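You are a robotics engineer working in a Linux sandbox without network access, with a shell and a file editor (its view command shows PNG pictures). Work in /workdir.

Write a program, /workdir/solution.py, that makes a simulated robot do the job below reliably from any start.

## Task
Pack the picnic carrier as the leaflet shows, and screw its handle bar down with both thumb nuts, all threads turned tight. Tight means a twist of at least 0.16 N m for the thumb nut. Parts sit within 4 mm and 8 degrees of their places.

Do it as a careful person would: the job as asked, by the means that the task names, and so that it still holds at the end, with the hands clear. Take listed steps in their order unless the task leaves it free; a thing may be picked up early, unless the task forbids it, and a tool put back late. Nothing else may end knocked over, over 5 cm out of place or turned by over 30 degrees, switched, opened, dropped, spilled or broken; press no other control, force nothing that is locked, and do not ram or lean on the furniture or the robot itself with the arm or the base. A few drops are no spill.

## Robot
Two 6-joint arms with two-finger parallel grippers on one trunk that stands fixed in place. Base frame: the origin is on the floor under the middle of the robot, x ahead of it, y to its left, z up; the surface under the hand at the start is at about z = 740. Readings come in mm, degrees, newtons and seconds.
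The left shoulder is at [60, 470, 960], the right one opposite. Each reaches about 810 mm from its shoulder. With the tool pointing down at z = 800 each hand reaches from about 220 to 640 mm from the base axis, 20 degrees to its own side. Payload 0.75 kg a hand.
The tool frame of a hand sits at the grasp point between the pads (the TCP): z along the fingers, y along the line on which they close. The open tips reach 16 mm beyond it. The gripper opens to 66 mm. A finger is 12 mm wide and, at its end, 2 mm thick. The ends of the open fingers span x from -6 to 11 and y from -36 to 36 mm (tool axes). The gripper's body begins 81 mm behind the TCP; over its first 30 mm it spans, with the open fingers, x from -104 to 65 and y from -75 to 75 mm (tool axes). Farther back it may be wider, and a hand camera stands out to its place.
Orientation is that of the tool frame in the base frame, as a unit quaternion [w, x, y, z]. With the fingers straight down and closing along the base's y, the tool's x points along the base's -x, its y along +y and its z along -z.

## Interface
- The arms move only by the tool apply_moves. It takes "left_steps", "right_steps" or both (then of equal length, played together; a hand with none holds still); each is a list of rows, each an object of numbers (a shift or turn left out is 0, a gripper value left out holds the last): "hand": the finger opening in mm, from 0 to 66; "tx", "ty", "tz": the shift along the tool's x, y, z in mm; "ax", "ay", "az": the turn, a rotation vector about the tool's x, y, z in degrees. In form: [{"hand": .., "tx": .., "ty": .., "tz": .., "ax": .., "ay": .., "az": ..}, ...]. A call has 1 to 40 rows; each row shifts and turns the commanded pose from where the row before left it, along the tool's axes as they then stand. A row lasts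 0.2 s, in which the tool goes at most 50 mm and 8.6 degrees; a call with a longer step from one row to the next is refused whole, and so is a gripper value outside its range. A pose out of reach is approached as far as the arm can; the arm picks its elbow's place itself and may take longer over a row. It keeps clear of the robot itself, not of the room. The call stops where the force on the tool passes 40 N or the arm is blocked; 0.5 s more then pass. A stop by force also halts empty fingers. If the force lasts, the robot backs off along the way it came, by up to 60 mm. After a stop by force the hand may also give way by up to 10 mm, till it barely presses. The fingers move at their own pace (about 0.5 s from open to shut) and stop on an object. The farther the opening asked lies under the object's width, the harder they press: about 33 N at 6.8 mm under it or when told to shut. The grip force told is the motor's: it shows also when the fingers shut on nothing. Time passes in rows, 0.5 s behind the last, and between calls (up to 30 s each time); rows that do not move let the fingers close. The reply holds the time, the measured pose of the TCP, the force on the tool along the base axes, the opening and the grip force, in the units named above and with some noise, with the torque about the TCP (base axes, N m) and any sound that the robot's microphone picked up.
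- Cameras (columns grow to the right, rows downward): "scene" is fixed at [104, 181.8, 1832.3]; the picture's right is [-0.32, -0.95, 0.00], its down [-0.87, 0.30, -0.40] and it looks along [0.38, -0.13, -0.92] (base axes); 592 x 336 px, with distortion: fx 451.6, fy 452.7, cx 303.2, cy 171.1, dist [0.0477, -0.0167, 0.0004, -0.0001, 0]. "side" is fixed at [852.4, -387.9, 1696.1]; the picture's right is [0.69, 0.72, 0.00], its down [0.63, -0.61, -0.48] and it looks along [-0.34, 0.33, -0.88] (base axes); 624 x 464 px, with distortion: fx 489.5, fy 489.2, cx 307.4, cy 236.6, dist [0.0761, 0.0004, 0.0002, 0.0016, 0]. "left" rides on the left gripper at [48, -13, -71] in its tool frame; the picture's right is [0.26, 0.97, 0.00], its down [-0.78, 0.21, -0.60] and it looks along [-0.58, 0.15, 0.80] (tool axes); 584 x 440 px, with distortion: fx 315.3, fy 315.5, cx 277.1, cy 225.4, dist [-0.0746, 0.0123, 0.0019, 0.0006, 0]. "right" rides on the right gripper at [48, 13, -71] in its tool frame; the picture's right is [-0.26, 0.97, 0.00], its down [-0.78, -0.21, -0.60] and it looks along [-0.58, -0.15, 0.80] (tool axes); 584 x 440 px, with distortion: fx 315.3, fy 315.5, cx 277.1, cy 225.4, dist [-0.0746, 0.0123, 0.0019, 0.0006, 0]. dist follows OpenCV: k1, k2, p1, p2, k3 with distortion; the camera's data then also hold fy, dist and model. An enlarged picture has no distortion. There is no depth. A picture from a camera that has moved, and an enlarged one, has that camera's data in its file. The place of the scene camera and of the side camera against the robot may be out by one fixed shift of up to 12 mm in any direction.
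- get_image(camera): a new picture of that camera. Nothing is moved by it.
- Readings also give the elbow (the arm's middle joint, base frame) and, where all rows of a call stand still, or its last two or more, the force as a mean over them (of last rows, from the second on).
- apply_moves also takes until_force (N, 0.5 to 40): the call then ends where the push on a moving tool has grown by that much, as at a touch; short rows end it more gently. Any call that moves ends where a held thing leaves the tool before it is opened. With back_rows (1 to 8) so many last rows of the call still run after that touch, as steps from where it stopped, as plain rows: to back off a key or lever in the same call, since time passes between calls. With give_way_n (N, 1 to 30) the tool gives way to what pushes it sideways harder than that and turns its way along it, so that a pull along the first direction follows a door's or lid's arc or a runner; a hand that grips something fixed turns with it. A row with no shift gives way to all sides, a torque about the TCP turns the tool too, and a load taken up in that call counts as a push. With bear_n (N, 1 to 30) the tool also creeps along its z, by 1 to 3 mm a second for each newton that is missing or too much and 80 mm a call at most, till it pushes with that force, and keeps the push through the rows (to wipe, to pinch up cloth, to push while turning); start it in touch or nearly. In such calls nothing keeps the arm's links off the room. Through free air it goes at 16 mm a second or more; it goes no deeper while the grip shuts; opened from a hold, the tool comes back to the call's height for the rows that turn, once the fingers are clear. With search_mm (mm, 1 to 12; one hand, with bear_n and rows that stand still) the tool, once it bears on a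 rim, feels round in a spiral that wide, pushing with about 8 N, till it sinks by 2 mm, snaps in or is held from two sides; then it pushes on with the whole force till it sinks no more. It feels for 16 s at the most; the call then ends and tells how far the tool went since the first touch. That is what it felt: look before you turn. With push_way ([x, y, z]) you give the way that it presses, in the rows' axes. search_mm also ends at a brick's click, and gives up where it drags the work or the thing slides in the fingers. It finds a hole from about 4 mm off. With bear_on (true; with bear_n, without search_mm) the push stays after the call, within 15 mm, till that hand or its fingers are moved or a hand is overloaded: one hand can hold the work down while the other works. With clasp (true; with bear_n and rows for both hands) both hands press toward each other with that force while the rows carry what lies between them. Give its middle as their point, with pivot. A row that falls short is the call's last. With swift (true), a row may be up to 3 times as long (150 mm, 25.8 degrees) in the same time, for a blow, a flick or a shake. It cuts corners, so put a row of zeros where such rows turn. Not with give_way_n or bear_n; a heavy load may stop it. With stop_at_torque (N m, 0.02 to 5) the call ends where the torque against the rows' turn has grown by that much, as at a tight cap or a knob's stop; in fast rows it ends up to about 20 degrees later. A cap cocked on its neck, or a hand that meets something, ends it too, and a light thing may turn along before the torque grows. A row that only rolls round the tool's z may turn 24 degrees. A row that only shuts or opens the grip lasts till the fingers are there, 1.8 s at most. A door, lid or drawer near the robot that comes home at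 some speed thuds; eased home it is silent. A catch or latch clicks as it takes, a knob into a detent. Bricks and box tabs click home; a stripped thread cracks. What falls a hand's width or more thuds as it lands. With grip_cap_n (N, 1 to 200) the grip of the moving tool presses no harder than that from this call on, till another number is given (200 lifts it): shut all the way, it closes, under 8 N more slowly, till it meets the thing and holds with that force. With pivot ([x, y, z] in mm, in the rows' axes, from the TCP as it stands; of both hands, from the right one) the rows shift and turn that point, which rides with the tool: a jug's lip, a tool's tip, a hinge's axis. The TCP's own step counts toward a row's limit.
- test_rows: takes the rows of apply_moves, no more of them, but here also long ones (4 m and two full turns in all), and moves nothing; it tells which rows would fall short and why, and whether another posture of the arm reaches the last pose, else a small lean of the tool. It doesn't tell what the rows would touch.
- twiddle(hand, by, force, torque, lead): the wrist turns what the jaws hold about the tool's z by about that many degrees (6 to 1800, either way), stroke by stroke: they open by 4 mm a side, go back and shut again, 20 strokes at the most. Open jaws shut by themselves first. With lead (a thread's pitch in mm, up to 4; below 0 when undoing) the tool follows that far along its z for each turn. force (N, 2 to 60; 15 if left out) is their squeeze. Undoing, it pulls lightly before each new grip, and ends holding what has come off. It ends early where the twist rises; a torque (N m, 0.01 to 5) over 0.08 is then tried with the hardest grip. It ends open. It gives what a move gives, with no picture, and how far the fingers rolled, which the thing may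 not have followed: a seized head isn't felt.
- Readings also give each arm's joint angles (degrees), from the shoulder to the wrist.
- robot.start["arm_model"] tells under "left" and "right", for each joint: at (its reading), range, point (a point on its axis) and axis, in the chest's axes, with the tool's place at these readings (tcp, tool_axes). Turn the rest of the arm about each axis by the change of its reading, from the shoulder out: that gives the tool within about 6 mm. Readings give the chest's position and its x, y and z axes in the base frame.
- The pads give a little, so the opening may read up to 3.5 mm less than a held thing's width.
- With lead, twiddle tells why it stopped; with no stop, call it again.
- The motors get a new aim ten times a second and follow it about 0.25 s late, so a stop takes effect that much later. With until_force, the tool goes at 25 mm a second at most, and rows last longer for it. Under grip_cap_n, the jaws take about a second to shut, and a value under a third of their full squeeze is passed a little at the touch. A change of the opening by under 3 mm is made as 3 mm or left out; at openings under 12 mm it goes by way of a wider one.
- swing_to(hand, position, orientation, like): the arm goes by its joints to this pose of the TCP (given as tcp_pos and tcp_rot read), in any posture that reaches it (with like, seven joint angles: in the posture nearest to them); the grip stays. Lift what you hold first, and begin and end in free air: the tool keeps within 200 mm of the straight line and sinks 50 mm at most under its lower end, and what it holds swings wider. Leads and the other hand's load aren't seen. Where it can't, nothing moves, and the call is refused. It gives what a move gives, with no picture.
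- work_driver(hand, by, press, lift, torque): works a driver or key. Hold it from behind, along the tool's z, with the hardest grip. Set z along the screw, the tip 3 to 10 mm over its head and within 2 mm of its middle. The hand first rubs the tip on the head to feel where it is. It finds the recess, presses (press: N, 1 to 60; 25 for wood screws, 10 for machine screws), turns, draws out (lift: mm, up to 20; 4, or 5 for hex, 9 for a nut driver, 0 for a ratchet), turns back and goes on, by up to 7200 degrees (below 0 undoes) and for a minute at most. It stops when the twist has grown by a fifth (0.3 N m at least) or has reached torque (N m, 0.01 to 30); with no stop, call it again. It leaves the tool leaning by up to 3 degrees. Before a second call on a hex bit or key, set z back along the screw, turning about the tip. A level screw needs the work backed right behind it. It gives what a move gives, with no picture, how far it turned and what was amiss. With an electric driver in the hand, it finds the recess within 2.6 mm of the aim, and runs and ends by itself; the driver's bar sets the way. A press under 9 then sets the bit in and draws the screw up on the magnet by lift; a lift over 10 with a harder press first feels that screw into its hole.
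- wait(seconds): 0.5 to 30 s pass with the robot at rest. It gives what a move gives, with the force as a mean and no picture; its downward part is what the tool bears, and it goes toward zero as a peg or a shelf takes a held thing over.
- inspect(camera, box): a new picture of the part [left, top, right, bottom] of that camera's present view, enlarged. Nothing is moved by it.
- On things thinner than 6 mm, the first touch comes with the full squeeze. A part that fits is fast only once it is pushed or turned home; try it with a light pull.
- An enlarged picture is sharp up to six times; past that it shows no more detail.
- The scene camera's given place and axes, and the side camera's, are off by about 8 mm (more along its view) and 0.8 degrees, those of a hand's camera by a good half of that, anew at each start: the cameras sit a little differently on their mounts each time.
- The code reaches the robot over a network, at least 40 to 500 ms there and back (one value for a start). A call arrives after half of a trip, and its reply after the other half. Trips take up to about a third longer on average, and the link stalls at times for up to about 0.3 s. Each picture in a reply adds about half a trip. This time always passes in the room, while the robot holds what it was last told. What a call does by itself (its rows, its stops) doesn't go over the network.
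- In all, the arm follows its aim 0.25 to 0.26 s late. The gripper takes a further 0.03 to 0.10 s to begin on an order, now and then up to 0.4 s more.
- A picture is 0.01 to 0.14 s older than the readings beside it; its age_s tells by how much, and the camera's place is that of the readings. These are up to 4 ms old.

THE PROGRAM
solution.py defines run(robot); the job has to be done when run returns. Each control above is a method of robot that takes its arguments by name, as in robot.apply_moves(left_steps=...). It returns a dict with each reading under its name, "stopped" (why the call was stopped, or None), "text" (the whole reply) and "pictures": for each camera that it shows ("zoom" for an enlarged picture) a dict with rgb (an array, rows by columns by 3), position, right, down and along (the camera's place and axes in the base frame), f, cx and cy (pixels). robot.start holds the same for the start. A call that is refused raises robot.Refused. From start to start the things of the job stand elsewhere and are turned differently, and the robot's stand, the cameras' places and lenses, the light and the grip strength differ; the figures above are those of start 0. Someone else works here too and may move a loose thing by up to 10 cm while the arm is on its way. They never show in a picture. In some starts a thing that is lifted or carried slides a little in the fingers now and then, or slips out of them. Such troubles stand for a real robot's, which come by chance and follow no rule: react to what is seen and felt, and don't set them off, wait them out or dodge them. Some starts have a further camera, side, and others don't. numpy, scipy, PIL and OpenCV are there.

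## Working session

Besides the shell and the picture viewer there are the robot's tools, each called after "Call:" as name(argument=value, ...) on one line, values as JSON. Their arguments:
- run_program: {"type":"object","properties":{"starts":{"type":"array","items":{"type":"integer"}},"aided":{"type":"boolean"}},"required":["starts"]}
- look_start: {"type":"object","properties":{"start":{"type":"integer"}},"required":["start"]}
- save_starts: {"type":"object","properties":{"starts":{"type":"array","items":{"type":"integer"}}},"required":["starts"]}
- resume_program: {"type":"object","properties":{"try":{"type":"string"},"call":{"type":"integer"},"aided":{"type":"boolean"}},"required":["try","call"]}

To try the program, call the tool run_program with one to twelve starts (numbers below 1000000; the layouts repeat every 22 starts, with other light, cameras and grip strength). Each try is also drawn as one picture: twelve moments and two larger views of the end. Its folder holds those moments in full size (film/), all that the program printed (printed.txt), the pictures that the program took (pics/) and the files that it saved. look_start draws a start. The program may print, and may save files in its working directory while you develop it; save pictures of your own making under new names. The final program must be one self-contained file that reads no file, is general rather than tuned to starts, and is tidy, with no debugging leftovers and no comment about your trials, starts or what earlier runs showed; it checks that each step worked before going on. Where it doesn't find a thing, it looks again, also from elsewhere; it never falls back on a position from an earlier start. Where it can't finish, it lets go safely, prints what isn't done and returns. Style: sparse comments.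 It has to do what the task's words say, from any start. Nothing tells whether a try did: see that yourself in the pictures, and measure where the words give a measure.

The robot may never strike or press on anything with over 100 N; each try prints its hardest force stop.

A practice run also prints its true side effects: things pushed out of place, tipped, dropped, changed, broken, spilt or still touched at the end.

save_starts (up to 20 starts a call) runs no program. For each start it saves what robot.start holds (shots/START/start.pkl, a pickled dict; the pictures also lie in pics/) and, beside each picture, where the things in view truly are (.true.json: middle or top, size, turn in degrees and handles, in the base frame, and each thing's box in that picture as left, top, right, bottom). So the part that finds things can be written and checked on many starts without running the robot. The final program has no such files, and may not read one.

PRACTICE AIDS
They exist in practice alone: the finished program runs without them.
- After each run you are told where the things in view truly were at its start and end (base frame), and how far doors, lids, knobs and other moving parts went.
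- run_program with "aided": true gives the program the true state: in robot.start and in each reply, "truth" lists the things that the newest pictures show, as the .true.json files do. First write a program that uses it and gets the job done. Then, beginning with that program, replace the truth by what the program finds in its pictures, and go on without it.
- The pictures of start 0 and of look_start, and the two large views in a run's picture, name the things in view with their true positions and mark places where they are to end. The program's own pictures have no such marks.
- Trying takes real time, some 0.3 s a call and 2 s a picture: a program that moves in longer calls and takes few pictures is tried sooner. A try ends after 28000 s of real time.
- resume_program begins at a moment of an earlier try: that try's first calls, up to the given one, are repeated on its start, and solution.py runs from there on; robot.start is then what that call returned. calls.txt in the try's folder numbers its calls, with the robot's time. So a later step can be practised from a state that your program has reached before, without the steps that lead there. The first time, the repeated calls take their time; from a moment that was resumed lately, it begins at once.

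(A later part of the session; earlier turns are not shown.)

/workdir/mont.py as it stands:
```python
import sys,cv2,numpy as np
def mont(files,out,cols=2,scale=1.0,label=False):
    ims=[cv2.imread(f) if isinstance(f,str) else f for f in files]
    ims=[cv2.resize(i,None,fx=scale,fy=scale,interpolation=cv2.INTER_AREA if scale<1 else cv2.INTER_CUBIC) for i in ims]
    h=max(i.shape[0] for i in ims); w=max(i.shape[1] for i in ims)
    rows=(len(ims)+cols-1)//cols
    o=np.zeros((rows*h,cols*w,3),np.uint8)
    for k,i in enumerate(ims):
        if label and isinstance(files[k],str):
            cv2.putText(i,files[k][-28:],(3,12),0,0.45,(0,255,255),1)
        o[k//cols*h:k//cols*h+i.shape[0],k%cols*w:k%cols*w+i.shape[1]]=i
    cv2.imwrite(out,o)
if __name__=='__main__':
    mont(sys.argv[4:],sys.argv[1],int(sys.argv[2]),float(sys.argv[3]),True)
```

```bash
cd /workdir && cat src/g_cell.py
```

```text
class Cell:
    """The arms, the things, and how they are found and moved about."""

    def __init__(self, robot):
        self.robot = robot
        self.arms = [Arm(robot, side) for side in ('left', 'right')]
        for arm in self.arms:
            arm.both = self.arms
        self.frame, self.leaflet = Thing('frame'), Thing('leaflet')
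        self.parts = [Thing(name) for name, seats in STEPS for _ in seats]
        self.calibration, self.desk = Calibration(self.arms), DESK
        self.cameras = {name: View(picture) for name, picture in robot.start['pictures'].items() if name in ('scene', 'side')}

    def things(self, *but):
        return [thing for thing in [self.frame, self.leaflet] + self.parts if thing.T is not None and thing not in but]

    def points(self, *but):
        return np.vstack([TRUNK] + [thing.crown for thing in self.things(*but) if not thing.lost])

    def packed(self):
        return [part for part in self.parts if part.seat is not None]

    def carrier(self):
        return Group([(self.frame.shape, np.eye(4))] + [(part.shape, part.seat) for part in self.packed()])

    def set_frame(self, T):
        self.frame.T = T
        for part in self.packed():
            part.T = T @ part.seat

    def travel(self, arm, T, gap=None, speed=200.0, margin=18.0):
        for other in self.arms:
            if other is not arm and not other.parked:
                self.park(other)
        self.go(arm, within_reach(arm, T[None])[0], gap, speed, margin)

    def go(self, arm, q, gap=None, speed=200.0, margin=18.0):
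        path = route(arm, q, self.points(arm.load), max(gap or 0, arm.gap), margin)
        arm.follow(timed(arm, path, speed), gap)

    def park(self, arm):
        """Rest the hand by the robot, where it hides least from the scene camera."""
        side, desk = np.sign(arm.shoulder[1]), grid((250, -600), (700, 600), 25)
        rests = [pose((80, side * 225, 1130), spin(2, roll - side * 85.0) @ spin(1, 180.0)) for roll in (0, 50, -50, 100, -100)]
        rest = max(rests, key=lambda T: self.cameras['scene'].unhidden(desk, [(Shape(HAND), T, 10.0)]).sum())
        self.go(arm, arm.joints(rest), None if arm.load else 66, 300.0, 30.0)
        arm.parked = True

    def park_both(self):
        for arm in self.arms:
            if not arm.parked:
                self.park(arm)

    def furnish(self, view, *but):
        """The view with the known things in it."""
        view = copy.copy(view)
        view.bodies = view.bodies + [(thing.shape, thing.T, 1.0) for thing in self.things(*but) if not thing.lost
                                     and view.inside(view.pixels(put(thing.T, thing.hull.corners)), -60).any()]
        return view

    def fixed_view(self, camera, box=None):
        view = photograph(self.robot, camera, box)
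        view.T, view.bodies = self.cameras[camera].T, [body for arm in self.arms for body in bodies_of(arm)]
        return view

    def register(self, camera, views, doubt):
        """Correct a fixed camera's pose so that it sees the carrier where the hands do."""
        sights = [(self.furnish(view, self.frame, *self.packed()), self.carrier()) for view in views]
        start = locate(*sights[0], self.frame.T, 35, doubt, (-1.5, 0, 1.5)).T if doubt[0] > 10 else self.frame.T
        fit = Fit(sights, start, doubt, self.frame.T, WIDE)
        trace('register', camera, fit.score, offset(fit.T, self.frame.T), show='reg', view=sights[0][0], items=[(sights[0][1], fit.T)]) #D
        if fit.score > 0.3:
            self.cameras[camera].T = self.frame.T @ inv(fit.T) @ self.cameras[camera].T
            for view in views:
                view.T = self.cameras[camera].T
        return fit.score > 0.3

    def overview(self, camera):
        """The table in nine enlarged pictures."""
        self.park_both()
        wide = self.fixed_view(camera)
        box = wide.box_round(np.vstack([grid(*DESK, 20), grid(*DESK, 20) + 120 * Z]))
        size = (box[2:] - box[:2]) * 0.36
        corners = [box[:2] + (box[2:] - box[:2] - size) * [i, j] for i in (0, 0.5, 1) for j in (0, 0.5, 1)]
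        view = mosaic(wide, [self.fixed_view(camera, np.r_[corner, corner + size]) for corner in corners])
        if self.calibration.sights and not self.frame.lost:
            self.register(camera, [view], np.array([20, 20, 10, 0.6, 0.6, 0.7]))
        return view

    def outlooks(self, near):
        """Ever more views of the table: the fixed cameras', then the hands'."""
        for camera in sorted(self.cameras):
            yield self.overview(camera)
        for target in sorted(grid((350, -450), (650, 500), 180), key=lambda p: norm(p - near)):
            arm = self.arms[int(target[1] < 0)]
            postures = vantages(arm, target)
            if len(postures):
                self.travel(arm, arm.tool(postures[strain(arm, arm.tool(postures)).argmin()]), 66)
                yield arm.look()

    def may_stand(self, thing, T):
        middle = np.r_[put(T, Z * thing.height / 2)[:2], TABLE + 8]
        return not any(other.holds(middle) for other in self.things(thing) if not other.lost)

    def search(self, wanted):
        """Find the lost ones of these things. A doubtful likeness counts only when no view shows a better one."""
        missing = sorted((thing for thing in wanted if thing.lost), key=lambda thing: (thing.kind == 'shaker', -thing.radius))
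        near = next((thing.T[:3, 3] for thing in missing if thing.T is not None), np.array([450, 0, TABLE]))
        doubtful = []
        for view in self.outlooks(near) if missing else ():
            finder = Finder(view)
            for thing in (thing for thing in missing if thing.lost):
                merit, T = self.seek(finder, view, thing)
                if merit > 0.32:
                    thing.T, thing.lost = T, False
                elif merit:
                    doubtful.append((merit, thing, T))
            trace('searched', show='search', view=view, items=[(t.shape, t.T) for t in self.things() if not t.lost]) #D
            if not any(thing.lost for thing in missing):
                break
        for _, thing, T in sorted(doubtful, key=lambda sighting: -sighting[0]):
            if thing.lost and self.may_stand(thing, T):
                thing.T, thing.lost = T, False
        self.set_frame(self.frame.T)
        for thing in (thing for thing in missing if thing.lost):
            mishap, thing.not_at = Again if thing.not_at else Trouble, []
            raise mishap(f'the {thing.name} is nowhere to be seen')

    def seek(self, finder, view, thing):
        """The merit and the pose of the thing's best likeness in the view."""
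        finder.view = self.furnish(view, thing)
        area, yaws = np.clip(self.desk + [[-110], [110]], *DESK), None
        if thing is self.leaflet:
            area, yaws = ((640, -400), (950, 400)), range(-12, 13, 3)
        fit = finder.find(thing, *area, np.array([15, 15, 6, 0.5, 0.5, 6]), yaws,
                          lambda T: self.may_stand(thing, T) and all(norm(T[:3, 3] - p) > 12 for p in thing.not_at))
        trace('search', thing.name, fit and fit.merit, fit and fit.T[:3, 3]) #D
        if not fit:
            return 0, None
        eye, T = view.T[:3, 3], resting(thing.kind, fit.T)
        ray = fit.T[:3, 3] - eye
        return fit.merit, pose(eye + ray * (T[2, 3] - eye[2]) / ray[2], T[:3, :3])

    def calibrate(self, count):
        """Look at the frame from several sides with each hand."""
        key, doubt = len(self.calibration.places), np.array([20, 20, 20, 5, 5, 5])
        for arm in self.arms:
            views = []
            for k, q in enumerate(telling_views(arm, self.frame.T, count)):
                self.travel(arm, arm.tool(q), (66, 30, 50)[k % 3], 300.0)
                views.append(arm.look())
            if key == 0:
                self.calibration.set_mount(arm, find_mount(arm, views))
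            earlier = list(self.calibration.sights)
            for _ in range(2):
                self.calibration.sights = list(earlier)
                for view in views:
                    F = self.calibration.places.get(key, self.frame.T)
                    fit = Finder(self.furnish(arm.hang(view), self.frame)).find(
                        self.frame, F[:2, 3] - 90, F[:2, 3] + 90, doubt, yaw_of(F) + np.arange(-9, 10, 3))
                    trace('calib', arm.side, fit and fit.score, fit and offset(fit.T, F), quiet=True) #D
                    if fit and fit.score > 0.4:
                        self.calibration.add(arm, view, fit, key)
                        self.calibration.solve()
            trace('calibrated', arm.side, len(self.calibration.sights) - len(earlier), arm.zero, offset(arm.eye, arm.told_eye)[:3], 'res', np.sqrt(np.mean([offset(arm.tool(q) @ arm.eye @ M, self.calibration.places[k]) ** 2 for b, q, M, w, k in self.calibration.sights if b is arm], 0))) #D
            if len(self.calibration.sights) - len(earlier) < count / 2:
                self.frame.lost = True
                raise Again(f'the {arm.side} hand does not see the frame')
        self.set_frame(self.calibration.places[key])

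    def spot(self, view, thing):
        """Find a loose thing in a hand's view, at or near where it was. False if that place is out of sight."""
        finder, was, p = Finder(self.furnish(view, thing)), thing.T, thing.T[:3, 3]
        doubt = np.array([4, 4, 4, 3, 3, 4]) if p[2] > resting(thing.kind, was)[2, 3] + 3 else ON_TABLE
        fit = finder.rate(thing, locate(finder.view, thing.shape, was, 10, doubt), True)
        hidden = fit.shown < 0.3
        if (fit.merit < 0.45 or thing.shaken and thing.kind in FALLEN) and not hidden:
            other = finder.find(thing, p - 125, p + 125, ON_TABLE, None, lambda T: self.may_stand(thing, T))
            if other and other.merit > fit.merit and (other.score > fit.score or fit.merit < 0.17):
                fit = other
        trace('spot', thing.name, fit.merit, fit.score, offset(fit.T, thing.T), fit.shown, show='spot', view=finder.view, items=[(thing.shape, fit.T)]) #D
        if fit.merit < 0.17 and hidden:
            return False
        if fit.merit < 0.17:
            thing.lose()
            thing.not_at.append(p)
            raise Again(f'the {thing.name} is not where it was')
        thing.T = resting(thing.kind, fit.T)
        if abs(tilt_of(thing.T) - tilt_of(was)) > 45:
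            raise Again(f'the {thing.name} lies another way up')
        if tilt_of(was) < 45:
            thing.T = level(thing.T[:3, 3], yaw_of(was) + wrap(yaw_of(fit.T) - yaw_of(was), thing.shape.period or 1e-6))
        if fit.T[2, 3] > thing.T[2, 3] + 3:
            thing.T[2, 3] = fit.T[2, 3]
        return True

    def see_carrier(self, arm, view, again=True):
        """Correct the carrier's pose by a hand's view, if that shows enough of it."""
        sight = self.furnish(view, self.frame, *self.packed()), self.carrier()
        doubt = np.array([3, 3, 1.5, 0.3, 0.3, 1.2])
        fit = Fit([sight], self.frame.T, doubt, resting('frame', self.frame.T), WIDE[2:])
        if fit.count < 90:
            trace('  carrier hidden', fit.score, fit.count, offset(fit.T, self.frame.T)) #D
            return
        if fit.score < 0.45:
            other = locate(*sight, resting('frame', self.frame.T), 20, doubt * [4, 4, 1, 1, 1, 3], (-4, -2, 0, 2, 4))
            if other.score * min(other.count / fit.count, 1) > fit.score + 0.08 + 20 / fit.count:
                fit = other
        trace('  carrier', fit.score, fit.count, offset(fit.T, self.frame.T), show='carrier', view=sight[0], items=[(sight[1], fit.T)]) #D
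        if fit.score > 0.2:
            self.set_frame(fit.T)
        elif again:
            self.see_carrier(arm, arm.look(), False)
        else:
            self.frame.lost = True
            raise Again('the carrier is not where it was')

    def see_load(self, arm):
        """Measure how the load sits in the fingers, where it may have slid. Returns the view."""
        view, load = arm.look(), arm.load
        T, R, pad = view.tool @ load.held, view.tool[:3, :3], put(view.tool, load.grip.pad)
        L = block_diag(R, R)
        L[:3, 3:] = np.radians(np.cross(R.T, T[:3, 3] - pad)).T
        sight = self.furnish(view, load), load.shape
        fit = Fit([sight], T, L @ np.diag(np.square([0.8, 0.5, 0.7, 1, 1.2, 1])) @ L.T, None, WIDE)
        if fit.score < 0.62:
            swung = [pose(pad, turn(R[:, 1] * a)) @ pose(-pad) @ T for a in range(-24, 25, 6)]
            others = [Fit([sight], start, L @ np.diag(np.square([4, 0.7, 4, 1.5, 4, 1.5])) @ L.T, None, WIDE[2:])
                      for S in swung for _, start in slide(*sight, S, 16, R.T[[0, 2]])]
            better = [other for other in others if other.score > max(1.2 * fit.score, 0.36) and other.count > 0.6 * fit.count]
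            fit = max(better, key=lambda other: other.count * (other.score - 0.25), default=fit)
        trace('  held', fit.score, fit.count, offset(inv(view.tool) @ fit.T @ load.grip.G @ pose(load.grip.pad), pose(load.grip.pad)), 'gap', arm.gap, show='held', view=sight[0], items=[(load.shape, fit.T)]) #D
        load.T, load.held = fit.T, inv(view.tool) @ fit.T
        return view

    def take(self, arm, thing, grip):
        was = thing.T
        above = was @ grip.G @ pose((15, 0, -85))
        self.travel(arm, shifted(above, Z * rise_of_hand(above, 66, self.points(), 10)), 66)
        self.spot(arm.look(), thing)
        change = offset(thing.T, was)
        if norm(change[:2]) > 8 or norm(change[3:]) > 5:
            raise Again(f'the {thing.name} stands elsewhere')
        tool = thing.T @ grip.G
        self.travel(arm, shifted(tool, 25 * Z), grip.opening, 120.0, 3.0)
        arm.settle(shifted(tool, 25 * Z), 1.5, grip.pad, 2)
        near = Finder(self.furnish(arm.look(), thing))
        fit = near.rate(thing, Fit([(near.view, thing.shape)], thing.T, np.array([2, 2, 1, 0.5, 0.5, 1.5]), None, WIDE), True)
        trace('  near', thing.name, fit.merit, fit.score, fit.shown, fit.count, offset(fit.T, thing.T), show='near', view=near.view, items=[(thing.shape, fit.T)]) #D
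        if fit.merit < 0.08 * min(fit.shown / 0.6, 1):
            raise Again(f'the {thing.name} is no longer under the hand')
        if thing.kind in ('shaker', 'frame'):
            arm.move(shifted(tool, 5 * Z), 40)
            arm.settle(shifted(tool, 5 * Z), 0.8, grip.pad)
        arm.move(tool, 30, learn=False)
        if arm.T[2, 3] > tool[2, 3] + 8:
            raise Again(f'the fingers met something at the {thing.name}')
        if thing is not self.frame:
            arm.settle(tool, 1.0, grip.pad, 5)
        miss = offset(inv(arm.T) @ tool, np.eye(4))
        arm.fingers(0, grip_cap_n=15 if thing.kind in ('cup', 'nut') else 200)
        arm.fingers(0)
        trace('took', thing.name, arm.side, 'tilt', grip.tilt, 'gap', arm.gap, miss, 'q', arm.q.round()) #D
        if not -4 < arm.gap - grip.width < 2.5 or arm.gap < 1.5:
            raise Again(f'the {thing.name} is not in the fingers')
        arm.load, thing.grip, thing.not_at = thing, grip, []
        thing.held = nudged(np.eye(4), miss * [1, 0, 1, 0, 1, 0]) @ inv(grip.G)

    def let_go(self, arm):
        """Open the fingers a little, draw the hand out upwards and open it wide."""
        arm.load = None
        arm.fingers(min(arm.gap + RELEASE + 1, 66))
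        start = arm.T
        rise = max(rise_of_hand(start, 66, self.points(), 8), 60)
        path = within_reach(arm, np.array([shifted(start, Z * up) for up in np.linspace(0, rise, 12)]))
        arm.follow(timed(arm, path, 80.0))
        arm.fingers(66)

    def put_down(self, arm, T, grip):
        """Stand the load on the table at T, coming with this grip."""
        load = arm.load
        T = T @ grip.G @ inv(load.grip.G)
        self.travel(arm, shifted(T, 25 * Z) @ inv(load.held))
        self.see_load(arm)
        for up, speed in ((6, 40), (-3, 15)):
            arm.move(shifted(T, up * Z) @ inv(load.held), speed, learn=up > 0)
        trace('  down', offset(arm.T @ load.held, T)) #D
        arm.move(arm.T, 15, learn=False)
        self.let_go(arm)
        load.T = resting(load.kind, load.T)
        self.spot(arm.look(), load)

    def shift(self, thing, transfer):
        self.take(transfer.arm, thing, transfer.take)
        self.put_down(transfer.arm, transfer.T, transfer.leave)

    def unload(self, arm):
        """Put the load down on the nearest free spot that the grip allows, upright if it can."""
        load = arm.load
        points, turns = self.points(load), np.array([level((0, 0, 0), a) for a in range(0, 360, load.shape.period or 15)])
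        for stance in stances(load.kind):
            spots, cost = free_spots(load, self.desk, points, self.frame.crown, stance)
            tools = spots[:, None] @ turns @ inv(load.held)
            cost = (cost + norm(spots[:, :2, 3] - load.T[:2, 3], axis=1) / 100)[:, None] + strain(arm, tools)
            cost[tools[..., 2, 2] > -0.4] = np.inf
            for k in np.argsort(cost, None)[:300]:
                tool = tools[np.unravel_index(k, cost.shape)]
                if cost.flat[k] < np.inf and tightness(tool, load.grip.width + RELEASE, points) < 1:
                    return self.put_down(arm, tool @ load.held, load.grip)
        raise Trouble(f'there is no room to put the {load.name} down')

    def make_room(self, wanted):
        """Move the nearest loose part that may be hemming the wanted one in."""
        tree = cKDTree(wanted.crown[:, :2])
        gaps = {part: tree.query(part.crown[:, :2])[0].min() - part.height for part in self.parts if part.seat is None}
        for part in sorted((part for part in gaps if part is not wanted and gaps[part] < 30), key=gaps.get):
            points = self.points(part)
            spots, stop_cost = free_spots(part, self.desk, points, self.frame.crown)
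            spots = spots[(stop_cost < REGRIP + 2) & (tree.query(spots[:, :2, 3])[0] > part.radius + part.height + 45)]
            transfer = relay(Reach(self.arms, part.kind, part.T, points), Reach(self.arms, part.kind, spots, points))
            if transfer.arm:
                return self.shift(part, transfer)
        raise Trouble(f'no grip takes the {wanted.name} where it is')

    def stand_up(self, part):
        """Turn a fallen part upright, a quarter turn at a time."""
        for _ in range(8):
            if tilt_of(part.T) < 45:
                return
            points, kind = self.points(part), 'fallen ' + part.kind
            (spots, cost), (beds, stop_cost) = (free_spots(part, self.desk, points, self.frame.crown, stance)
                                                for stance in stances(part.kind)[:2])
            source, target, between = (Reach(self.arms, kind, poses, points) for poses in (part.T, spots[cost < cost.min(initial=np.inf) + 1.5], beds))
            transfer = relay(source, target, between, stop_cost, (0, 1, 2))
            trace('stand up', part.name, tilt_of(part.T), transfer.cost, transfer.stops, transfer.arm and transfer.take.tilt) #D
            if transfer.arm:
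                self.shift(part, transfer)
            else:
                self.make_room(part)
        raise Trouble(f'the {part.name} can not be stood up')

    def recover(self):
        """Get the hands empty and clear, and find what is lost."""
        for arm in self.arms:
            if arm.parked:
                continue
            if arm.load and arm.load is not self.frame:
                arm.move(shifted(arm.T, 25 * Z), 40, learn=False)
            elif arm.load or rise_of_hand(arm.T, 66, self.points(), 5):
                self.let_go(arm)
            arm.sync()
            if arm.load:
                self.unload(arm)
        self.search([self.frame])
        if self.calibration.sights:
            self.search([self.leaflet] + self.parts)
            for part in self.parts:
                self.stand_up(part)

    def persist(self, action, *arguments):
        """Do the action, starting it over after each mishap."""
        for attempt in range(12):
            try:
                if attempt:
                    self.recover()
                return action(*arguments)
            except Again as mishap:
                reason = str(mishap)
                trace('AGAIN', reason) #D
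        raise Trouble(reason)
```

```bash
cd /workdir && cat src/h_job.py; cat dev/main.py; cat build.sh
```

```text
def seated(kind, miss):
    """Whether a part that misses its seat by so much is all the way in. A shallow foot must be in on all sides."""
    if FITS[kind].depth < 10:
        return miss[2] + 50 * np.radians(np.abs(miss[3:5]).max()) < 2.7
    return miss[2] < 4 and norm(miss[3:5]) < 7


class Job(Cell):
    """The leaflet's steps."""

    def prepare(self):
        for arm in self.arms:
            arm.sync()
        self.persist(self.search, [self.frame, self.leaflet])
        self.persist(self.calibrate, 5)
        self.leaflet.lost = True
        self.persist(self.search, [self.leaflet] + self.parts)
        self.measure_desk()
        checkpoint(self, 'surveyed') #D

    def measure_desk(self):
        """The table is sure to reach as far as the things on it do."""
        rims = np.vstack([put(thing.T, thing.footprint)[:, :2] for thing in self.things()])
        self.desk = np.array([rims.min(0), rims.max(0)])

    def place_frame(self):
        """Bring the frame to where the hands reach all of it."""
        station = choose_station(self.arms, self.desk, self.frame, self.things(self.frame))
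        trace('station', self.frame.T[:2, 3], yaw_of(self.frame.T), '->', station[:2, 3], yaw_of(station)) #D
        start = self.frame.T
        for _ in range(12):
            if self.persist(self.work_towards, station):
                break
        if self.frame.T is not start:
            self.persist(self.calibrate, 3)

    def work_towards(self, station):
        """Clear one part from the frame's way, or move the frame. True when nothing is left to do."""
        left = offset(station, self.frame.T)
        arrived = norm(left[:2]) < 8 and abs(left[5]) < 4
        path = slide_path(self.frame.T, self.frame.T if arrived else station, 25)
        swept = np.vstack([put(T, self.frame.footprint) for T in path])
        choices = [(self.clearing(part, path, swept), part) for part in self.parts]
        transfer, part = min((c for c in choices if c[0] and c[0].arm), key=lambda c: c[0].cost, default=(None, None))
        if transfer:
            trace('clear', part.name, transfer.cost, part.T[:2, 3], '->', transfer.T[:2, 3]) #D
            self.shift(part, transfer)
        elif not arrived:
            self.carry_frame(path)
        return arrived and not transfer

    def clearing(self, part, path, swept):
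        """The transfer that takes the part away if it is in the frame's way or would be hemmed in by the carrier."""
        now, carrier = self.points(part), put(path[-1], carrier_before(part.name))
        source = Reach(self.arms, part.kind, part.T, now)
        if not in_the_way(path, part):
            later = Reach(self.arms, part.kind, part.T, np.vstack([self.points(part, self.frame), carrier]))
            if later.taking_costs().min() <= source.taking_costs().min() + REGRIP + 2:
                return None
        seats = [path[-1] @ pose(seat + Z * FITS[part.kind].early) for seat in dict(STEPS)[part.name]]
        spots, stop_cost = free_spots(part, self.desk, now, swept)
        between = Reach(self.arms, part.kind, spots, np.vstack([now, carrier]))
        return relay(source, Reach(self.arms, part.kind, seats, carrier, True), between, stop_cost, (1, 2, 3))

    def carry_frame(self, path):
        """Pinch the frame and take it, just off the table, as far along the path as one grip allows."""
        frame = self.frame
        cost = np.maximum.accumulate(strains(self.arms, 'frame', path)[..., 0]) + of_grips('frame', 'cost')[:, 0]
        cost += np.linspace(25, 0, len(path))[:, None, None]
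        cost[:4] = np.inf
        posts = put(inv(frame.T), frame.crown[frame.crown[:, 2] > TABLE + 40])
        for k in np.argsort(cost, None):
            end, a, row = np.unravel_index(k, cost.shape)
            arm, grip = self.arms[a], grips_on('frame')[row, 0]
            if cost.flat[k] == np.inf:
                raise Trouble('no hand can move the frame')
            others = posts[norm(posts[:, :2] - put(grip.G, grip.pad)[:2], axis=1) > 30]
            if all(tightness(T @ grip.G, grip.opening, np.vstack([self.points(frame), put(T, others)])) < 1 for T in path[:end + 1]):
                break
        trace('carry', arm.side, row, end, cost.flat[k]) #D
        self.take(arm, frame, grip)
        start, hover = frame.T, 0
        while put(grip.G, grip.pad)[2] < 100 and frame.T[2, 3] < start[2, 3] + 2.5 and hover < 25:
            hover += 5
            arm.follow([arm.joints(shifted(start, hover * Z) @ inv(frame.held))], learn=False)
        trace('  lifted', hover, offset(frame.T, start)) #D
        way = np.array([shifted(T, hover * Z) @ inv(frame.held) for T in slide_path(start, path[end], 40)])
        arm.follow(timed(arm, arm.joints(way), 50.0), learn=False)
        lag = offset(path[end], frame.T) * [1, 1, 0, 0, 0, 1]
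        lead = nudged(path[end], lag.clip(-15, 15)) @ inv(frame.held)
        arm.follow(arm.line(shifted(lead, hover * Z), 30, way[-1]), learn=False)
        trace('  carried', lag, offset(frame.T, path[end]), arm.gap) #D
        arm.move(resting('frame', frame.T) @ inv(frame.held), 15, learn=False)
        self.let_go(arm)
        frame.T = resting('frame', frame.T)
        self.spot(arm.look(), frame)

    def seat_for(self, kind, seat):
        """The seat's pose in the frame's axes, as near to its place as the tier or flask under it allows."""
        under = [part for part in self.packed() if part.kind in ('tier', 'flask') and norm(part.seat[:2, 3] - seat[:2]) < 10]
        if not under:
            return pose(seat)
        below = max(under, key=lambda part: part.seat[2, 3])
        top, play = put(below.seat, Z * below.height)[:2], 0.3 if kind == 'divider' else 0.7
        yaw = wrap(yaw_of(below.seat), 90) if below.kind == 'tier' else 0
        return level((*np.clip(seat[:2], top - play, top + play), seat[2]), yaw - np.clip(yaw, -0.4, 0.4))

    def fetch(self, name, seats):
        """Take one of the loose parts of this name so that it can go on one of the seats."""
        kind = name.split()[-1]
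        ends = np.array([self.frame.T @ shifted(self.seat_for(kind, seat), FITS[kind].early * Z) for seat in seats])
        for _ in range(5):
            choices = []
            for part in (part for part in self.parts if part.name == name and part.seat is None):
                points = self.points(part)
                source, target = Reach(self.arms, kind, part.T, points), Reach(self.arms, kind, ends, points, True)
                transfer = relay(source, target)
                if transfer.cost > source.taking_costs().min() + target.cost.min() + REGRIP:
                    spots, stop_cost = free_spots(part, self.desk, points, self.frame.crown)
                    transfer = relay(source, target, Reach(self.arms, kind, spots, points), stop_cost, (0, 1, 2, 3))
                choices.append((transfer, part))
            transfer, part = min(choices, key=lambda choice: choice[0].cost)
            trace('fetch', name, transfer.cost, transfer.stops, transfer.arm and transfer.T[:2, 3]) #D
            if not transfer.arm and not part.not_at:
                part.lost, part.not_at = True, [part.T[:3, 3] + 20 * Z]
                raise Again(f'no grip takes the {name} where it seems to be')
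            if not transfer.arm:
                self.make_room(part)
            elif transfer.stops:
                self.shift(part, transfer)
            else:
                if kind == 'lid':
                    # In the hand, the lid hides the carrier.
                    self.travel(transfer.arm, shifted(transfer.T @ transfer.leave.G, 50 * Z), 66)
                    self.see_carrier(transfer.arm, transfer.arm.look())
                self.take(transfer.arm, part, transfer.take)
                return transfer.arm, seats[norm(ends - transfer.T, axis=(1, 2)).argmin()], transfer.leave
        raise Again(f'no grip takes the {name} to its place')

    def observe(self, arm, S):
        """Measure the load and the carrier, and make sure that this hold still takes the load to the seat S."""
        self.see_carrier(arm, self.see_load(arm))
        part = arm.load
        askew, tool = tilt_of(inv(part.grip.G @ part.held)), self.frame.T @ shifted(S, FITS[part.kind].early * Z) @ inv(part.held)
        if askew > (7 if part.kind == 'nut' else 12) or rise_of_hand(tool, arm.gap, self.points(part), -1) or strain(arm, tool) == np.inf:
            trace('  askew', askew, rise_of_hand(tool, arm.gap, self.points(part), -1), strain(arm, tool)) #D
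            raise Again(f'the {part.name} has slid too far in the fingers')

    def pack(self, name, seats):
        """Put one part of this name on one of the seats. Returns that seat."""
        arm, seat, grip = self.fetch(name, seats)
        part, S = arm.load, self.seat_for(arm.load.kind, seat)
        S = S @ level((0, 0, 0), yaw_of(grip.G @ inv(part.grip.G)))
        if part.kind == 'nut':
            self.start_nut(arm, S)
        else:
            self.insert(arm, S)
        self.let_go(arm)
        self.confirm(arm, part, S)
        return seat

    def insert(self, arm, S):
        """Lower the load onto the seat S, wiggling as it enters."""
        part, (depth, early, sway, twist) = arm.load, FITS[arm.load.kind]

        def goal(up, aside=(0, 0), yaw=0.0):
            return self.frame.T @ S @ level((*aside, up), yaw) @ inv(part.held)

        above = goal(depth + 15)
        self.travel(arm, shifted(above, Z * rise_of(arm, arm.joints(above), arm.gap, self.points(part), 18, part)))
        self.observe(arm, S)
        if arm.T[2, 3] > above[2, 3] + 25:
            arm.move(goal(depth + 15), 70)
        for attempt, aside in enumerate([(0, 0), (0, 0), (1.5, 0), (-1.5, 0), (0, 1.5), (0, -1.5), (3, 0), (-3, 0)]):
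            arm.move(goal(depth + 5), 40)
            self.observe(arm, S)
            if part.kind == 'bar':
                self.watch_bar(arm)
            arm.move(goal(depth + 2.5, aside), 20)
            arm.settle(goal(depth + 2.5, aside), 0.6, part.held[:3, 3])
            trace('  aligned', offset(arm.T @ part.held, goal(0) @ part.held)) #D
            bottom = early or (0.5 if part.kind == 'cup' else -3)
            low = max(depth - (12 if part.kind == 'bar' else 6), bottom)
            phases = np.linspace(0, 1, 25)
            size = (1 + 0.5 * bool(attempt)) * np.minimum(1, 6 * np.minimum(phases, 1 - phases))
            wiggle = [goal(depth + 2 + s * (low - depth - 2), aside + k * sway * np.array([np.cos(6 * np.pi * s), np.sin(6 * np.pi * s)]),
                           k * twist * np.sin(5 * np.pi * s)) for s, k in zip(phases, size)]
            arm.follow(arm.joints(np.array(wiggle)), learn=False)
            trace('  wiggled', low, offset(arm.T @ part.held, goal(0) @ part.held)) #D
            if low > bottom and (inv(self.frame.T @ S) @ part.T)[2, 3] < low + 4:
                arm.move(goal(bottom), 20, learn=False)
            self.observe(arm, S)
            miss = offset(inv(self.frame.T) @ part.T, S)
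            trace('  bottom', miss) #D
            if seated(part.kind, miss - np.r_[early * Z, 0, 0, 0]):
                arm.move(goal(miss[2] + 0.8), 15, learn=False)
                arm.settle(goal(miss[2] + 0.8), 0.7, part.held[:3, 3], 3 * (part.kind in ('tier', 'lid', 'cup')))
                trace('  centred', offset(inv(self.frame.T) @ part.T, S)) #D
                return
            arm.move(shifted(arm.T, Z * (depth + 5 - miss[2])), 20, learn=False)
        raise Again(f'the {part.name} does not go in')

    def watch_bar(self, arm):
        """The hand's camera can't see the bar's ends, so a fixed camera tells how they stand to the studs."""
        bar, corners = arm.load, np.r_[np.eye(3), -np.eye(3)] * [70, 60, 20]
        for camera in sorted(self.cameras):
            boxes = [self.cameras[camera].box_round(put(self.frame.T, corners + [x, 0, 180])) for x in (POST - 20, 20 - POST)]
            views = [self.fixed_view(camera, box) for box in boxes]
            bar.T = arm.T @ bar.held
            if self.register(camera, views, np.array([3, 3, 3, 0.4, 0.4, 0.4])):
                fit = Fit([(self.furnish(view, bar), bar.shape) for view in views], bar.T, np.array([3, 3, 1, 1, 1, 1]), None, WIDE)
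                trace('  bar', camera, fit.score, fit.count, offset(inv(self.frame.T) @ fit.T, inv(self.frame.T) @ bar.T), fit.spread, show='bar', view=self.furnish(views[0], bar), items=[(bar.shape, fit.T)]) #D
                if fit.score > 0.3 and fit.spread[:2].max() < 0.8:
                    bar.T, bar.held = fit.T, inv(arm.T) @ fit.T
                    return

    def confirm(self, arm, part, S):
        """Look whether the part that was let go sits on the seat S."""
        view = arm.look()
        part.T = self.frame.T @ S @ level((0, 0, 8 * (part.kind == 'nut')), yaw_of(inv(self.frame.T @ S) @ part.T))
        self.see_carrier(arm, view)
        finder = Finder(self.furnish(view, part))
        fit = finder.rate(part, Fit([(finder.view, part.shape)], part.T, np.array([3, 3, 4, 2, 2, 3]), None, WIDE), True)
        miss = offset(inv(self.frame.T) @ fit.T, S)
        trace('RESULT', part.name, fit.merit, fit.score, miss, show='result', view=finder.view, items=[(part.shape, fit.T)]) #D
        part.T = fit.T
        if fit.merit < 0.12:
            part.lose()
            raise Again(f'the {part.name} did not stay')
        if part.kind != 'nut' and (norm(miss[:2]) > 3.2 or not seated(part.kind, miss)):
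            raise Again(f'the {part.name} does not sit right')
        part.seat = inv(self.frame.T) @ fit.T

    def over_stud(self, arm, S, up, roll, held):
        """The tool pose that has a nut, sitting at held in the fingers, up over the seat S with the wrist at this roll."""
        T = level(put(self.frame.T @ S, up * Z))
        return T @ level((0, 0, 0), arm.joints(T @ inv(held))[5] - roll) @ inv(held)

    def start_nut(self, arm, S):
        """Set the held nut on its stud and turn it until the thread has it."""
        nut, depth = arm.load, FITS['nut'].depth

        def goal(up, roll=-130, aside=(0, 0)):
            return self.over_stud(arm, S @ pose((*aside, 0)), depth + up, roll, nut.held)

        self.travel(arm, goal(40))
        self.observe(arm, S)
        for aside in [(0, 0), (0, 0), (1.5, 0), (-1.5, 0), (0, 1.5), (0, -1.5)]:
            self.travel(arm, goal(25), margin=3.0)
            self.observe(arm, S)
            arm.move(goal(2, aside=aside), 30)
            arm.settle(goal(2, aside=aside), 0.5, nut.held[:3, 3])
            trace('  aligned', offset(inv(self.frame.T) @ arm.T @ nut.held, S)[:3]) #D
            turning = [goal(max(2 - k * 0.7, -5.5), -130 + 7.5 * k, aside) for k in range(38)]
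            arm.follow(arm.joints(np.array(turning)), learn=False)
            self.observe(arm, S)
            miss = offset(inv(self.frame.T) @ nut.T, S)
            trace('  turned', miss[:3], arm.twist) #D
            if miss[2] < depth - 1.8 and norm(miss[:2]) < 3:
                arm.move(arm.T, 15, learn=False)
                return
            arm.move(shifted(arm.T, 12 * Z), 20, learn=False)
        raise Again('the nut does not start on its stud')

    def tighten(self, nut):
        """Run a started nut down, stroke by stroke, and turn it tight."""
        S = pose((np.sign(nut.seat[0, 3]) * POST, 0, POST_TOP + 10.5))
        centred, deep = (inv(Grip((0, 0, 9.5), 90, 0, 27, pad=(x, 0, 10)).G) for x in (0.5, 2.5))
        arm = min(self.arms, key=lambda arm: strain(arm, self.over_stud(arm, S, 5, 0, centred)))
        idle, up, home = [], nut.seat[2, 3] - S[2, 3], False
        self.travel(arm, self.over_stud(arm, S, up + 25, -140, centred), 38, margin=3.0)
        for _ in range(20):
            self.see_carrier(arm, arm.look())
            tool = self.over_stud(arm, S, up, -60 if home else -145, deep if home else centred)
            arm.move(tool, 40)
            arm.settle(tool, 0.7, (0, 0, 10), 3)
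            arm.fingers(0, grip_cap_n=200)
            trace('  grip', offset(arm.T, tool)[:3], arm.gap, 'up', up) #D
            if not 23 < arm.gap < 29:
                raise Again('the fingers miss the nut')
            # A hand that lags behind the sinking nut would lift the carrier and shake the tiers about.
            arm.follow([arm.joints(shifted(arm.T, -2 * Z))], learn=False)
            if home and self.twist_home(arm, np.median(idle) if idle else 0.15):
                self.let_go(arm)
                arm.sync()
                return
            before = arm.q[5]
            if not home and arm.roll(290, 15.0, stop_at_torque=0.08):
                idle.append(arm.twist)
                up = max(up - 290 / 360, 0)
                trace('  stroke', arm.twist, arm.gap, arm.q[5]) #D
                arm.fingers(38)
                arm.roll(-290)
            else:
                trace('  met', arm.twist, arm.gap, arm.q[5] - before) #D
                up, home = max(up - (arm.q[5] - before) / 360, 0), not home
                arm.play([arm.aim, shifted(arm.aim, 10 * Z), shifted(arm.aim, 30 * Z)], 38)
                arm.sync()
                self.travel(arm, self.over_stud(arm, S, up + 25, -60 if home else -145, centred), margin=3.0)
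            nut.seat = shifted(S, up * Z)
        raise Trouble('a nut does not come tight')

    def twist_home(self, arm, idle):
        """Turn on by small steps. True once the twist, less the wrist's own friction, is well over what is asked."""
        twists, gap = [0.0], arm.gap
        for _ in range(30):
            arm.roll(3.0 if twists[-1] < 0.08 else 1.0)
            twists.append(arm.twist - idle)
            if min(twists[-2:]) > 0.25 or arm.gap < gap - 2:
                break
        trace('  twists', idle, np.array(twists), gap, arm.gap) #D
        arm.roll(-2.0)
        return np.sort(twists)[-2] > 0.22

    def run(self):
        self.todo = [name for name, seats in STEPS for _ in seats] if not RESUMED else self.todo
        if self.frame.lost:
            self.prepare()
        if len(self.calibration.places) < 2 and not self.packed():
            self.place_frame()
        for name, seats in STEPS:
            seats = [s for s in seats if not any(p.name == name and norm(p.seat[:2, 3] - s[:2]) < 10 for p in self.packed())]
            while seats:
                checkpoint(self, name) #D
                seats.remove(self.persist(self.pack, name, seats))
                if name == 'nut':
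                    checkpoint(self, 'tighten') #D
                    nut = next(p for p in self.packed() if p.kind == 'nut' and not hasattr(p, 'tight'))
                    self.persist(self.tighten, nut)
                    nut.tight = True
                self.todo.remove(name)
        self.park_both()


import pickle, time, traceback, base64, zlib
np.set_printoptions(precision=2, suppress=True, linewidth=200)
RESUMED = False
OUT = functools.lru_cache(None)(lambda: open('trace.txt', 'w'))
LOG, NSHOT, T0 = [], [0], time.time()
class Rec:
    def __init__(s, robot): s.r = robot; s.start = robot.start; s.Refused = robot.Refused; LOG.append(('start', {}, robot.start))
    def __getattr__(s, name):
        def f(**k):
            r = getattr(s.r, name)(**k); LOG.append((name, k, r)); return r
        return f
def overlay(view, items, k=1):
    im = cv2.resize(view.rgb[..., ::-1].clip(0, 255).astype(np.uint8), None, fx=k, fy=k, interpolation=cv2.INTER_CUBIC)
    for n, (shape, T) in enumerate(items):
        for u in view.pixels(put(T, view.outline(shape, T)[0])):
            cv2.circle(im, tuple(((u + .5) * k * 16 - 8).astype(int)), 8, [(255, 255, 0), (255, 0, 255), (0, 255, 0)][n % 3], -1, cv2.LINE_AA, 4)
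    return im
def trace(*a, show=None, view=None, items=(), quiet=False):
    n = len(LOG) - 1 + BASE_CALL
    print(n, *[f'{x:.2f}' if isinstance(x, (float, np.floating)) else x for x in a], file=OUT(), flush=True)
    if show: keep(n, show, view, items); NSHOT[0] += 1; cv2.imwrite(f'o{n:04d}_{NSHOT[0] % 10}{show}.jpg', overlay(view, items), [1, 88])
SHOTS, JOB = [], []
def name_of(shape):
    if isinstance(shape, Group): return [(name_of(s), T) for s, T in shape.members]
    return next((k for k, v in SHAPES.items() if v is shape), None) or ('hand' if shape.solids is HAND else 'forearm' if shape.solids[0] is FOREARM else float(2 * (shape.solids[0].corners[:, 1].min() + 0.1)))
def keep(n, show, view, items):
    d = {k: v for k, v in view.__dict__.items() if k not in ('rgb', 'bodies')}
    d['jpg'] = cv2.imencode('.jpg', view.rgb.clip(0, 255).astype(np.uint8), [1, 96, cv2.IMWRITE_JPEG_SAMPLING_FACTOR, cv2.IMWRITE_JPEG_SAMPLING_FACTOR_444])[1]
    SHOTS.append(dict(n=n, show=show, view=d, bodies=[(name_of(s), T, m) for s, T, m in view.bodies], items=[(name_of(s), T) for s, T in items],
                      things=[(t.name, t.T, t.seat, t.held, t.lost) for t in JOB[0].things()]))
def state_of(job):
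    return dict(arms=[{k: v for k, v in a.__dict__.items() if k not in ('robot', 'both', 'load')} for a in job.arms],
        things=[{k: v for k, v in t.__dict__.items() if k in ('T', 'seat', 'lost', 'not_at', 'tight', 'shaken')} for t in [job.frame, job.leaflet] + job.parts],
        cams={k: v.T for k, v in job.cameras.items()}, todo=job.todo, desk=job.desk, x=job.calibration.x, places=job.calibration.places,
        mounts=[job.calibration.mounts[a] for a in job.arms], sights=[(job.arms.index(s[0]), *s[1:]) for s in job.calibration.sights],
        pics={k: {**p, 'rgb': p['rgb'].shape} for k, p in job.robot.start['pictures'].items()}, call=len(LOG) - 1 + BASE_CALL,
        start={k: job.robot.start[k] for k in ('arm_model', 'chest position')})
def checkpoint(job, tag):
    print('=====', len(LOG) - 1 + BASE_CALL, tag, f'real {time.time() - T0:.0f}', file=OUT(), flush=True)
    pickle.dump(state_of(job), open(f'cp{len(LOG) - 1 + BASE_CALL:04d}.pkl', 'wb'))
def restore(robot, st):
    last = dict(robot.start)
    robot.start = {**last, **st['start'], 'pictures': {k: {**p, 'rgb': np.zeros(p['rgb'], np.uint8)} for k, p in st['pics'].items()}}
    for a in st['arms']:
        s = a['side']
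        for k, v in ((s + '_tcp_rot', [1, 0, 0, 0]), (s + '_tcp_pos', [0, 0, 0]), (s + '_finger_gap', 0), (s + '_wrist_torque', [0, 0, 0]), (s + '_joint angles', [])): robot.start.setdefault(k, v)
    job = Job(robot)
    for a, d in zip(job.arms, st['arms']): a.__dict__.update(d)
    for t, d in zip([job.frame, job.leaflet] + job.parts, st['things']): t.__dict__.update(d)
    for k, T in st['cams'].items(): job.cameras[k].T = T
    job.desk = st.get('desk', DESK)
    c = job.calibration; job.todo, c.x, c.places, c.mounts = st['todo'], st['x'], st['places'], dict(zip(job.arms, st['mounts']))
    c.sights = [(job.arms[s[0]], *s[1:]) for s in st['sights']]
    return job
BASE_CALL = 0
def run(robot):
    global RESUMED, BASE_CALL
    robot = Rec(robot)
    try:
        if 'STATE' in globals():
            st = pickle.loads(zlib.decompress(base64.b64decode(STATE))); job = restore(robot, st); RESUMED = True; BASE_CALL = st['call']
        else: job = Job(robot)
        JOB.append(job); job.run(); print('FINISHED', f'real {time.time() - T0:.0f}')
    except Exception as e: traceback.print_exc(file=OUT()); OUT().flush(); print(repr(e))
    finally:
        for n, k, r in LOG:
            for p in r.get('pictures', {}).values(): p['rgb'] = p['rgb'].shape
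        pickle.dump(LOG, open('log.pkl', 'wb')); pickle.dump(SHOTS, open('shots.pkl', 'wb'))
        print('END', job.todo)
#!/bin/sh
# usage: build.sh dev [checkpoint.pkl] [extra.py] | build.sh
cd /workdir
if [ -n "$1" ]; then
  cat src/[a-y]_*.py dev/main.py $3 > solution.py
  [ -n "$2" ] && [ "$2" != - ] && python3 -c "import sys,zlib,base64;print('STATE=%r'%base64.b64encode(zlib.compress(open('$2','rb').read())))" >> solution.py
else cat src/[a-z]_*.py | grep -v '#D$' > solution.py; fi
python3 -c "import ast;ast.parse(open('solution.py').read())"
```

```bash
cd /workdir && ls runs/036_start5 | head -30 && cat dev/lg.py dev/acc.py dev/ed.py dev/off.py && python3 - <<'E'
import pickle
L=pickle.load(open('runs/036_start5/log.pkl','rb'))
for n,k,r in L[::-1]:
    t=[x for x in r.get('truth',[]) if 'nut' in x['name']]
    if t: print(n,t); break
E
```

```text
calls.txt
film
film.png
log.pkl
o0090_1reg.jpg
o0090_2search.jpg
o0092_3spot.jpg
o0094_4near.jpg
o0099_5held.jpg
o0106_6spot.jpg
o0109_7spot.jpg
o0111_8near.jpg
o0117_9held.jpg
o0124_0spot.jpg
o0126_1spot.jpg
o0130_2near.jpg
o0137_3held.jpg
o0144_4spot.jpg
o0146_5spot.jpg
o0148_6near.jpg
o0153_7held.jpg
o0160_8spot.jpg
pics
printed.txt
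shots.pkl
solution.py
trace.txt
import sys,glob,pickle,numpy as np
np.set_printoptions(precision=1,suppress=True,linewidth=200)
L=pickle.load(open(glob.glob(f'/workdir/runs/{sys.argv[1]}*/log.pkl')[0],'rb'))
base=int(sys.argv[4]) if len(sys.argv)>4 else 0
for n in range(int(sys.argv[2]),int(sys.argv[3])+1):
    name,k,r=L[n-base]
    if name in('get_image','inspect'): continue
    s='left' if 'left_steps' in k or k.get('hand')=='left' else 'right'
    rows=k.get(s+'_steps',[]); tot=np.sum([[x.get(c,0) for c in('tx','ty','tz','ax','ay','az')] for x in rows],0) if rows else ''
    extra=[l for l in r['text'].split('\n') if not l.startswith(('left_','right_','time','chest'))]
    print(n,name[:5],s[0],len(rows),tot,np.array(r[s+'_tcp_pos']),np.delete(r[s+'_joint angles'],2),r[s+'_finger_gap'],np.array(r[s+'_ft_force']),' '.join(extra)[:230])
exec(open('/workdir/dev/off.py').read())
import re
def final(run):
    L=pickle.load(open(run+'/log.pkl','rb'))
    seen={}
    for n,k,r in L[::-1]:
        t=r.get('truth')
        if t and len(t)>=14: return t
    return None
for run in sorted(sum([glob.glob(f'/workdir/runs/{a}*') for a in sys.argv[1:]],[])):
    t=final(run)
    if not t: print(run,'no truth'); continue
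    fr=t[0]; bar=next(x for x in t if x['name']=='handle bar'); nuts=[x for x in t if x['name']=='thumb nut']
    F=truth_pose(fr)
    d=np.array(nuts[0]['centre'][:2])-nuts[1]['centre'][:2]
    if abs(norm(d)-2*POST)<3:
        y=np.degrees(np.arctan2(d[1],d[0])); y=fr['yaw']+wrap(y-fr['yaw'],180)
        c=(np.array(nuts[0]['centre'][:2])+nuts[1]['centre'][:2]+fr['centre'][:2])/3
        F=level((*c,TABLE),y)
    cps=sorted(glob.glob(run+'/cp*.pkl')); st=pickle.load(open(cps[-1],'rb'))
    names=['frame','leaflet']+[n for n,s in STEPS for _ in s]
    print('==',os.path.basename(run))
    for x in t[1:]:
        name=NAME.get(x['name'],x['name']); p=put(inv(F),x['centre'])
        if name in ('nut','leaflet'): continue
        seat=min(dict(STEPS)[name],key=lambda s:norm(p[:2]-s[:2]))
        est=[d['seat'] for n,d in zip(names,st['things']) if n==name and d['seat'] is not None and norm(d['seat'][:2,3]-seat[:2])<10]
        e=est[0][:2,3]-seat[:2] if est else np.zeros(2)
        print(f"{name:11s} true {p[0]-seat[0]:5.1f} {p[1]-seat[1]:5.1f} |{norm(p[:2]-seat[:2]):4.1f}| yaw {wrap(x['yaw']-yaw_of(F),90) if name.split()[-1] in('tier','lid','divider','bar') else 0:5.1f} tilt {x['tilt']} z {x['centre'][2]}   est {e[0]:5.1f} {e[1]:5.1f}")
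def sub(p,a,b,n=1):
    p='/workdir/'+p; s=open(p).read(); assert s.count(a)==n,(p,a,s.count(a)); open(p,'w').write(s.replace(a,b))
def cut(p,a,z,b):
    """replace from the start of a up to (not including) z"""
    p='/workdir/'+p; s=open(p).read(); assert s.count(a)==1,(p,a,s.count(a)); i=s.index(a); j=s.index(z,i+1) if z else len(s); open(p,'w').write(s[:i]+b+s[j:])
import sys,glob,pickle,os,json
os.environ['OMP_NUM_THREADS']='1'
sys.path[:0]=['/workdir']
exec(compile(''.join(open(f).read() for f in sorted(glob.glob('/workdir/src/[a-y]_*.py')))+open('/workdir/dev/main.py').read(),'/workdir/solution.py','exec'))
from mont import mont
NAME={'carrier frame':'frame','cross divider':'divider','tier lid':'lid','sake flask':'flask','sake cup':'cup','spice shaker':'shaker','handle bar':'bar','thumb nut':'nut'}
def truth_pose(t): return level([*t['centre'][:2],TABLE],t['yaw'])
def shape_of(k):
    if isinstance(k,list): return Group([(shape_of(s),T) for s,T in k])
    if isinstance(k,float): return finger_shape(round(k,1))
    return SHAPES[k] if k in SHAPES else Shape(HAND) if k=='hand' else Shape([FOREARM])
def shots_of(run):
    out=pickle.load(open(glob.glob(f'/workdir/runs/{run}*/shots.pkl')[0],'rb'))
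    for s in out:
        v=View.__new__(View); v.__dict__.update(s['view']); v.bodies=[(shape_of(k),T,m) for k,T,m in s['bodies']]
        s['get']=lambda v=v:(lambda w:(setattr(w,'rgb',cv2.imdecode(w.jpg,1).astype(np.float32)),w)[1])(copy.copy(v))
    return out
def plots(cells,cols,xl,yl,size=(300,230),out='/tmp/m.png'):
    ims=[]
    for title,series in cells:
        im=np.full((size[1],size[0],3),255,np.uint8)
        f=lambda x,y:(int((x-xl[0])/(xl[1]-xl[0])*size[0]),int((yl[1]-y)/(yl[1]-yl[0])*size[1]))
        for g in np.arange(-4,4.1,.5): cv2.line(im,f(xl[0],g),f(xl[1],g),(0,0,0) if g==0 else (215,215,215)); cv2.line(im,f(g,yl[0]),f(g,yl[1]),(0,0,0) if g==0 else (215,215,215))
        for xs,ys,col in series:
            for x,y in zip(xs,ys): cv2.circle(im,f(x,y),1,col,-1)
        cv2.putText(im,title,(3,14),0,.45,(0,0,0)); cv2.rectangle(im,(0,0),(size[0]-1,size[1]-1),(0,0,0)); ims.append(im)
    cv2.imwrite(out,np.vstack([np.hstack(ims[i:i+cols]) for i in range(0,len(ims),cols)]))
get_image [{'name': 'thumb nut', 'centre': [272.0, 156.0, 748.0], 'size': [27.0, 27.0, 16.0], 'yaw': 46.0, 'tilt': 0, 'foot_top_z': [740.0, 756.0]}, {'name': 'thumb nut', 'centre': [593.0, -188.0, 748.0], 'size': [27.0, 27.0, 16.0], 'yaw': 105.0, 'tilt': 0, 'foot_top_z': [740.0, 756.0]}]
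```

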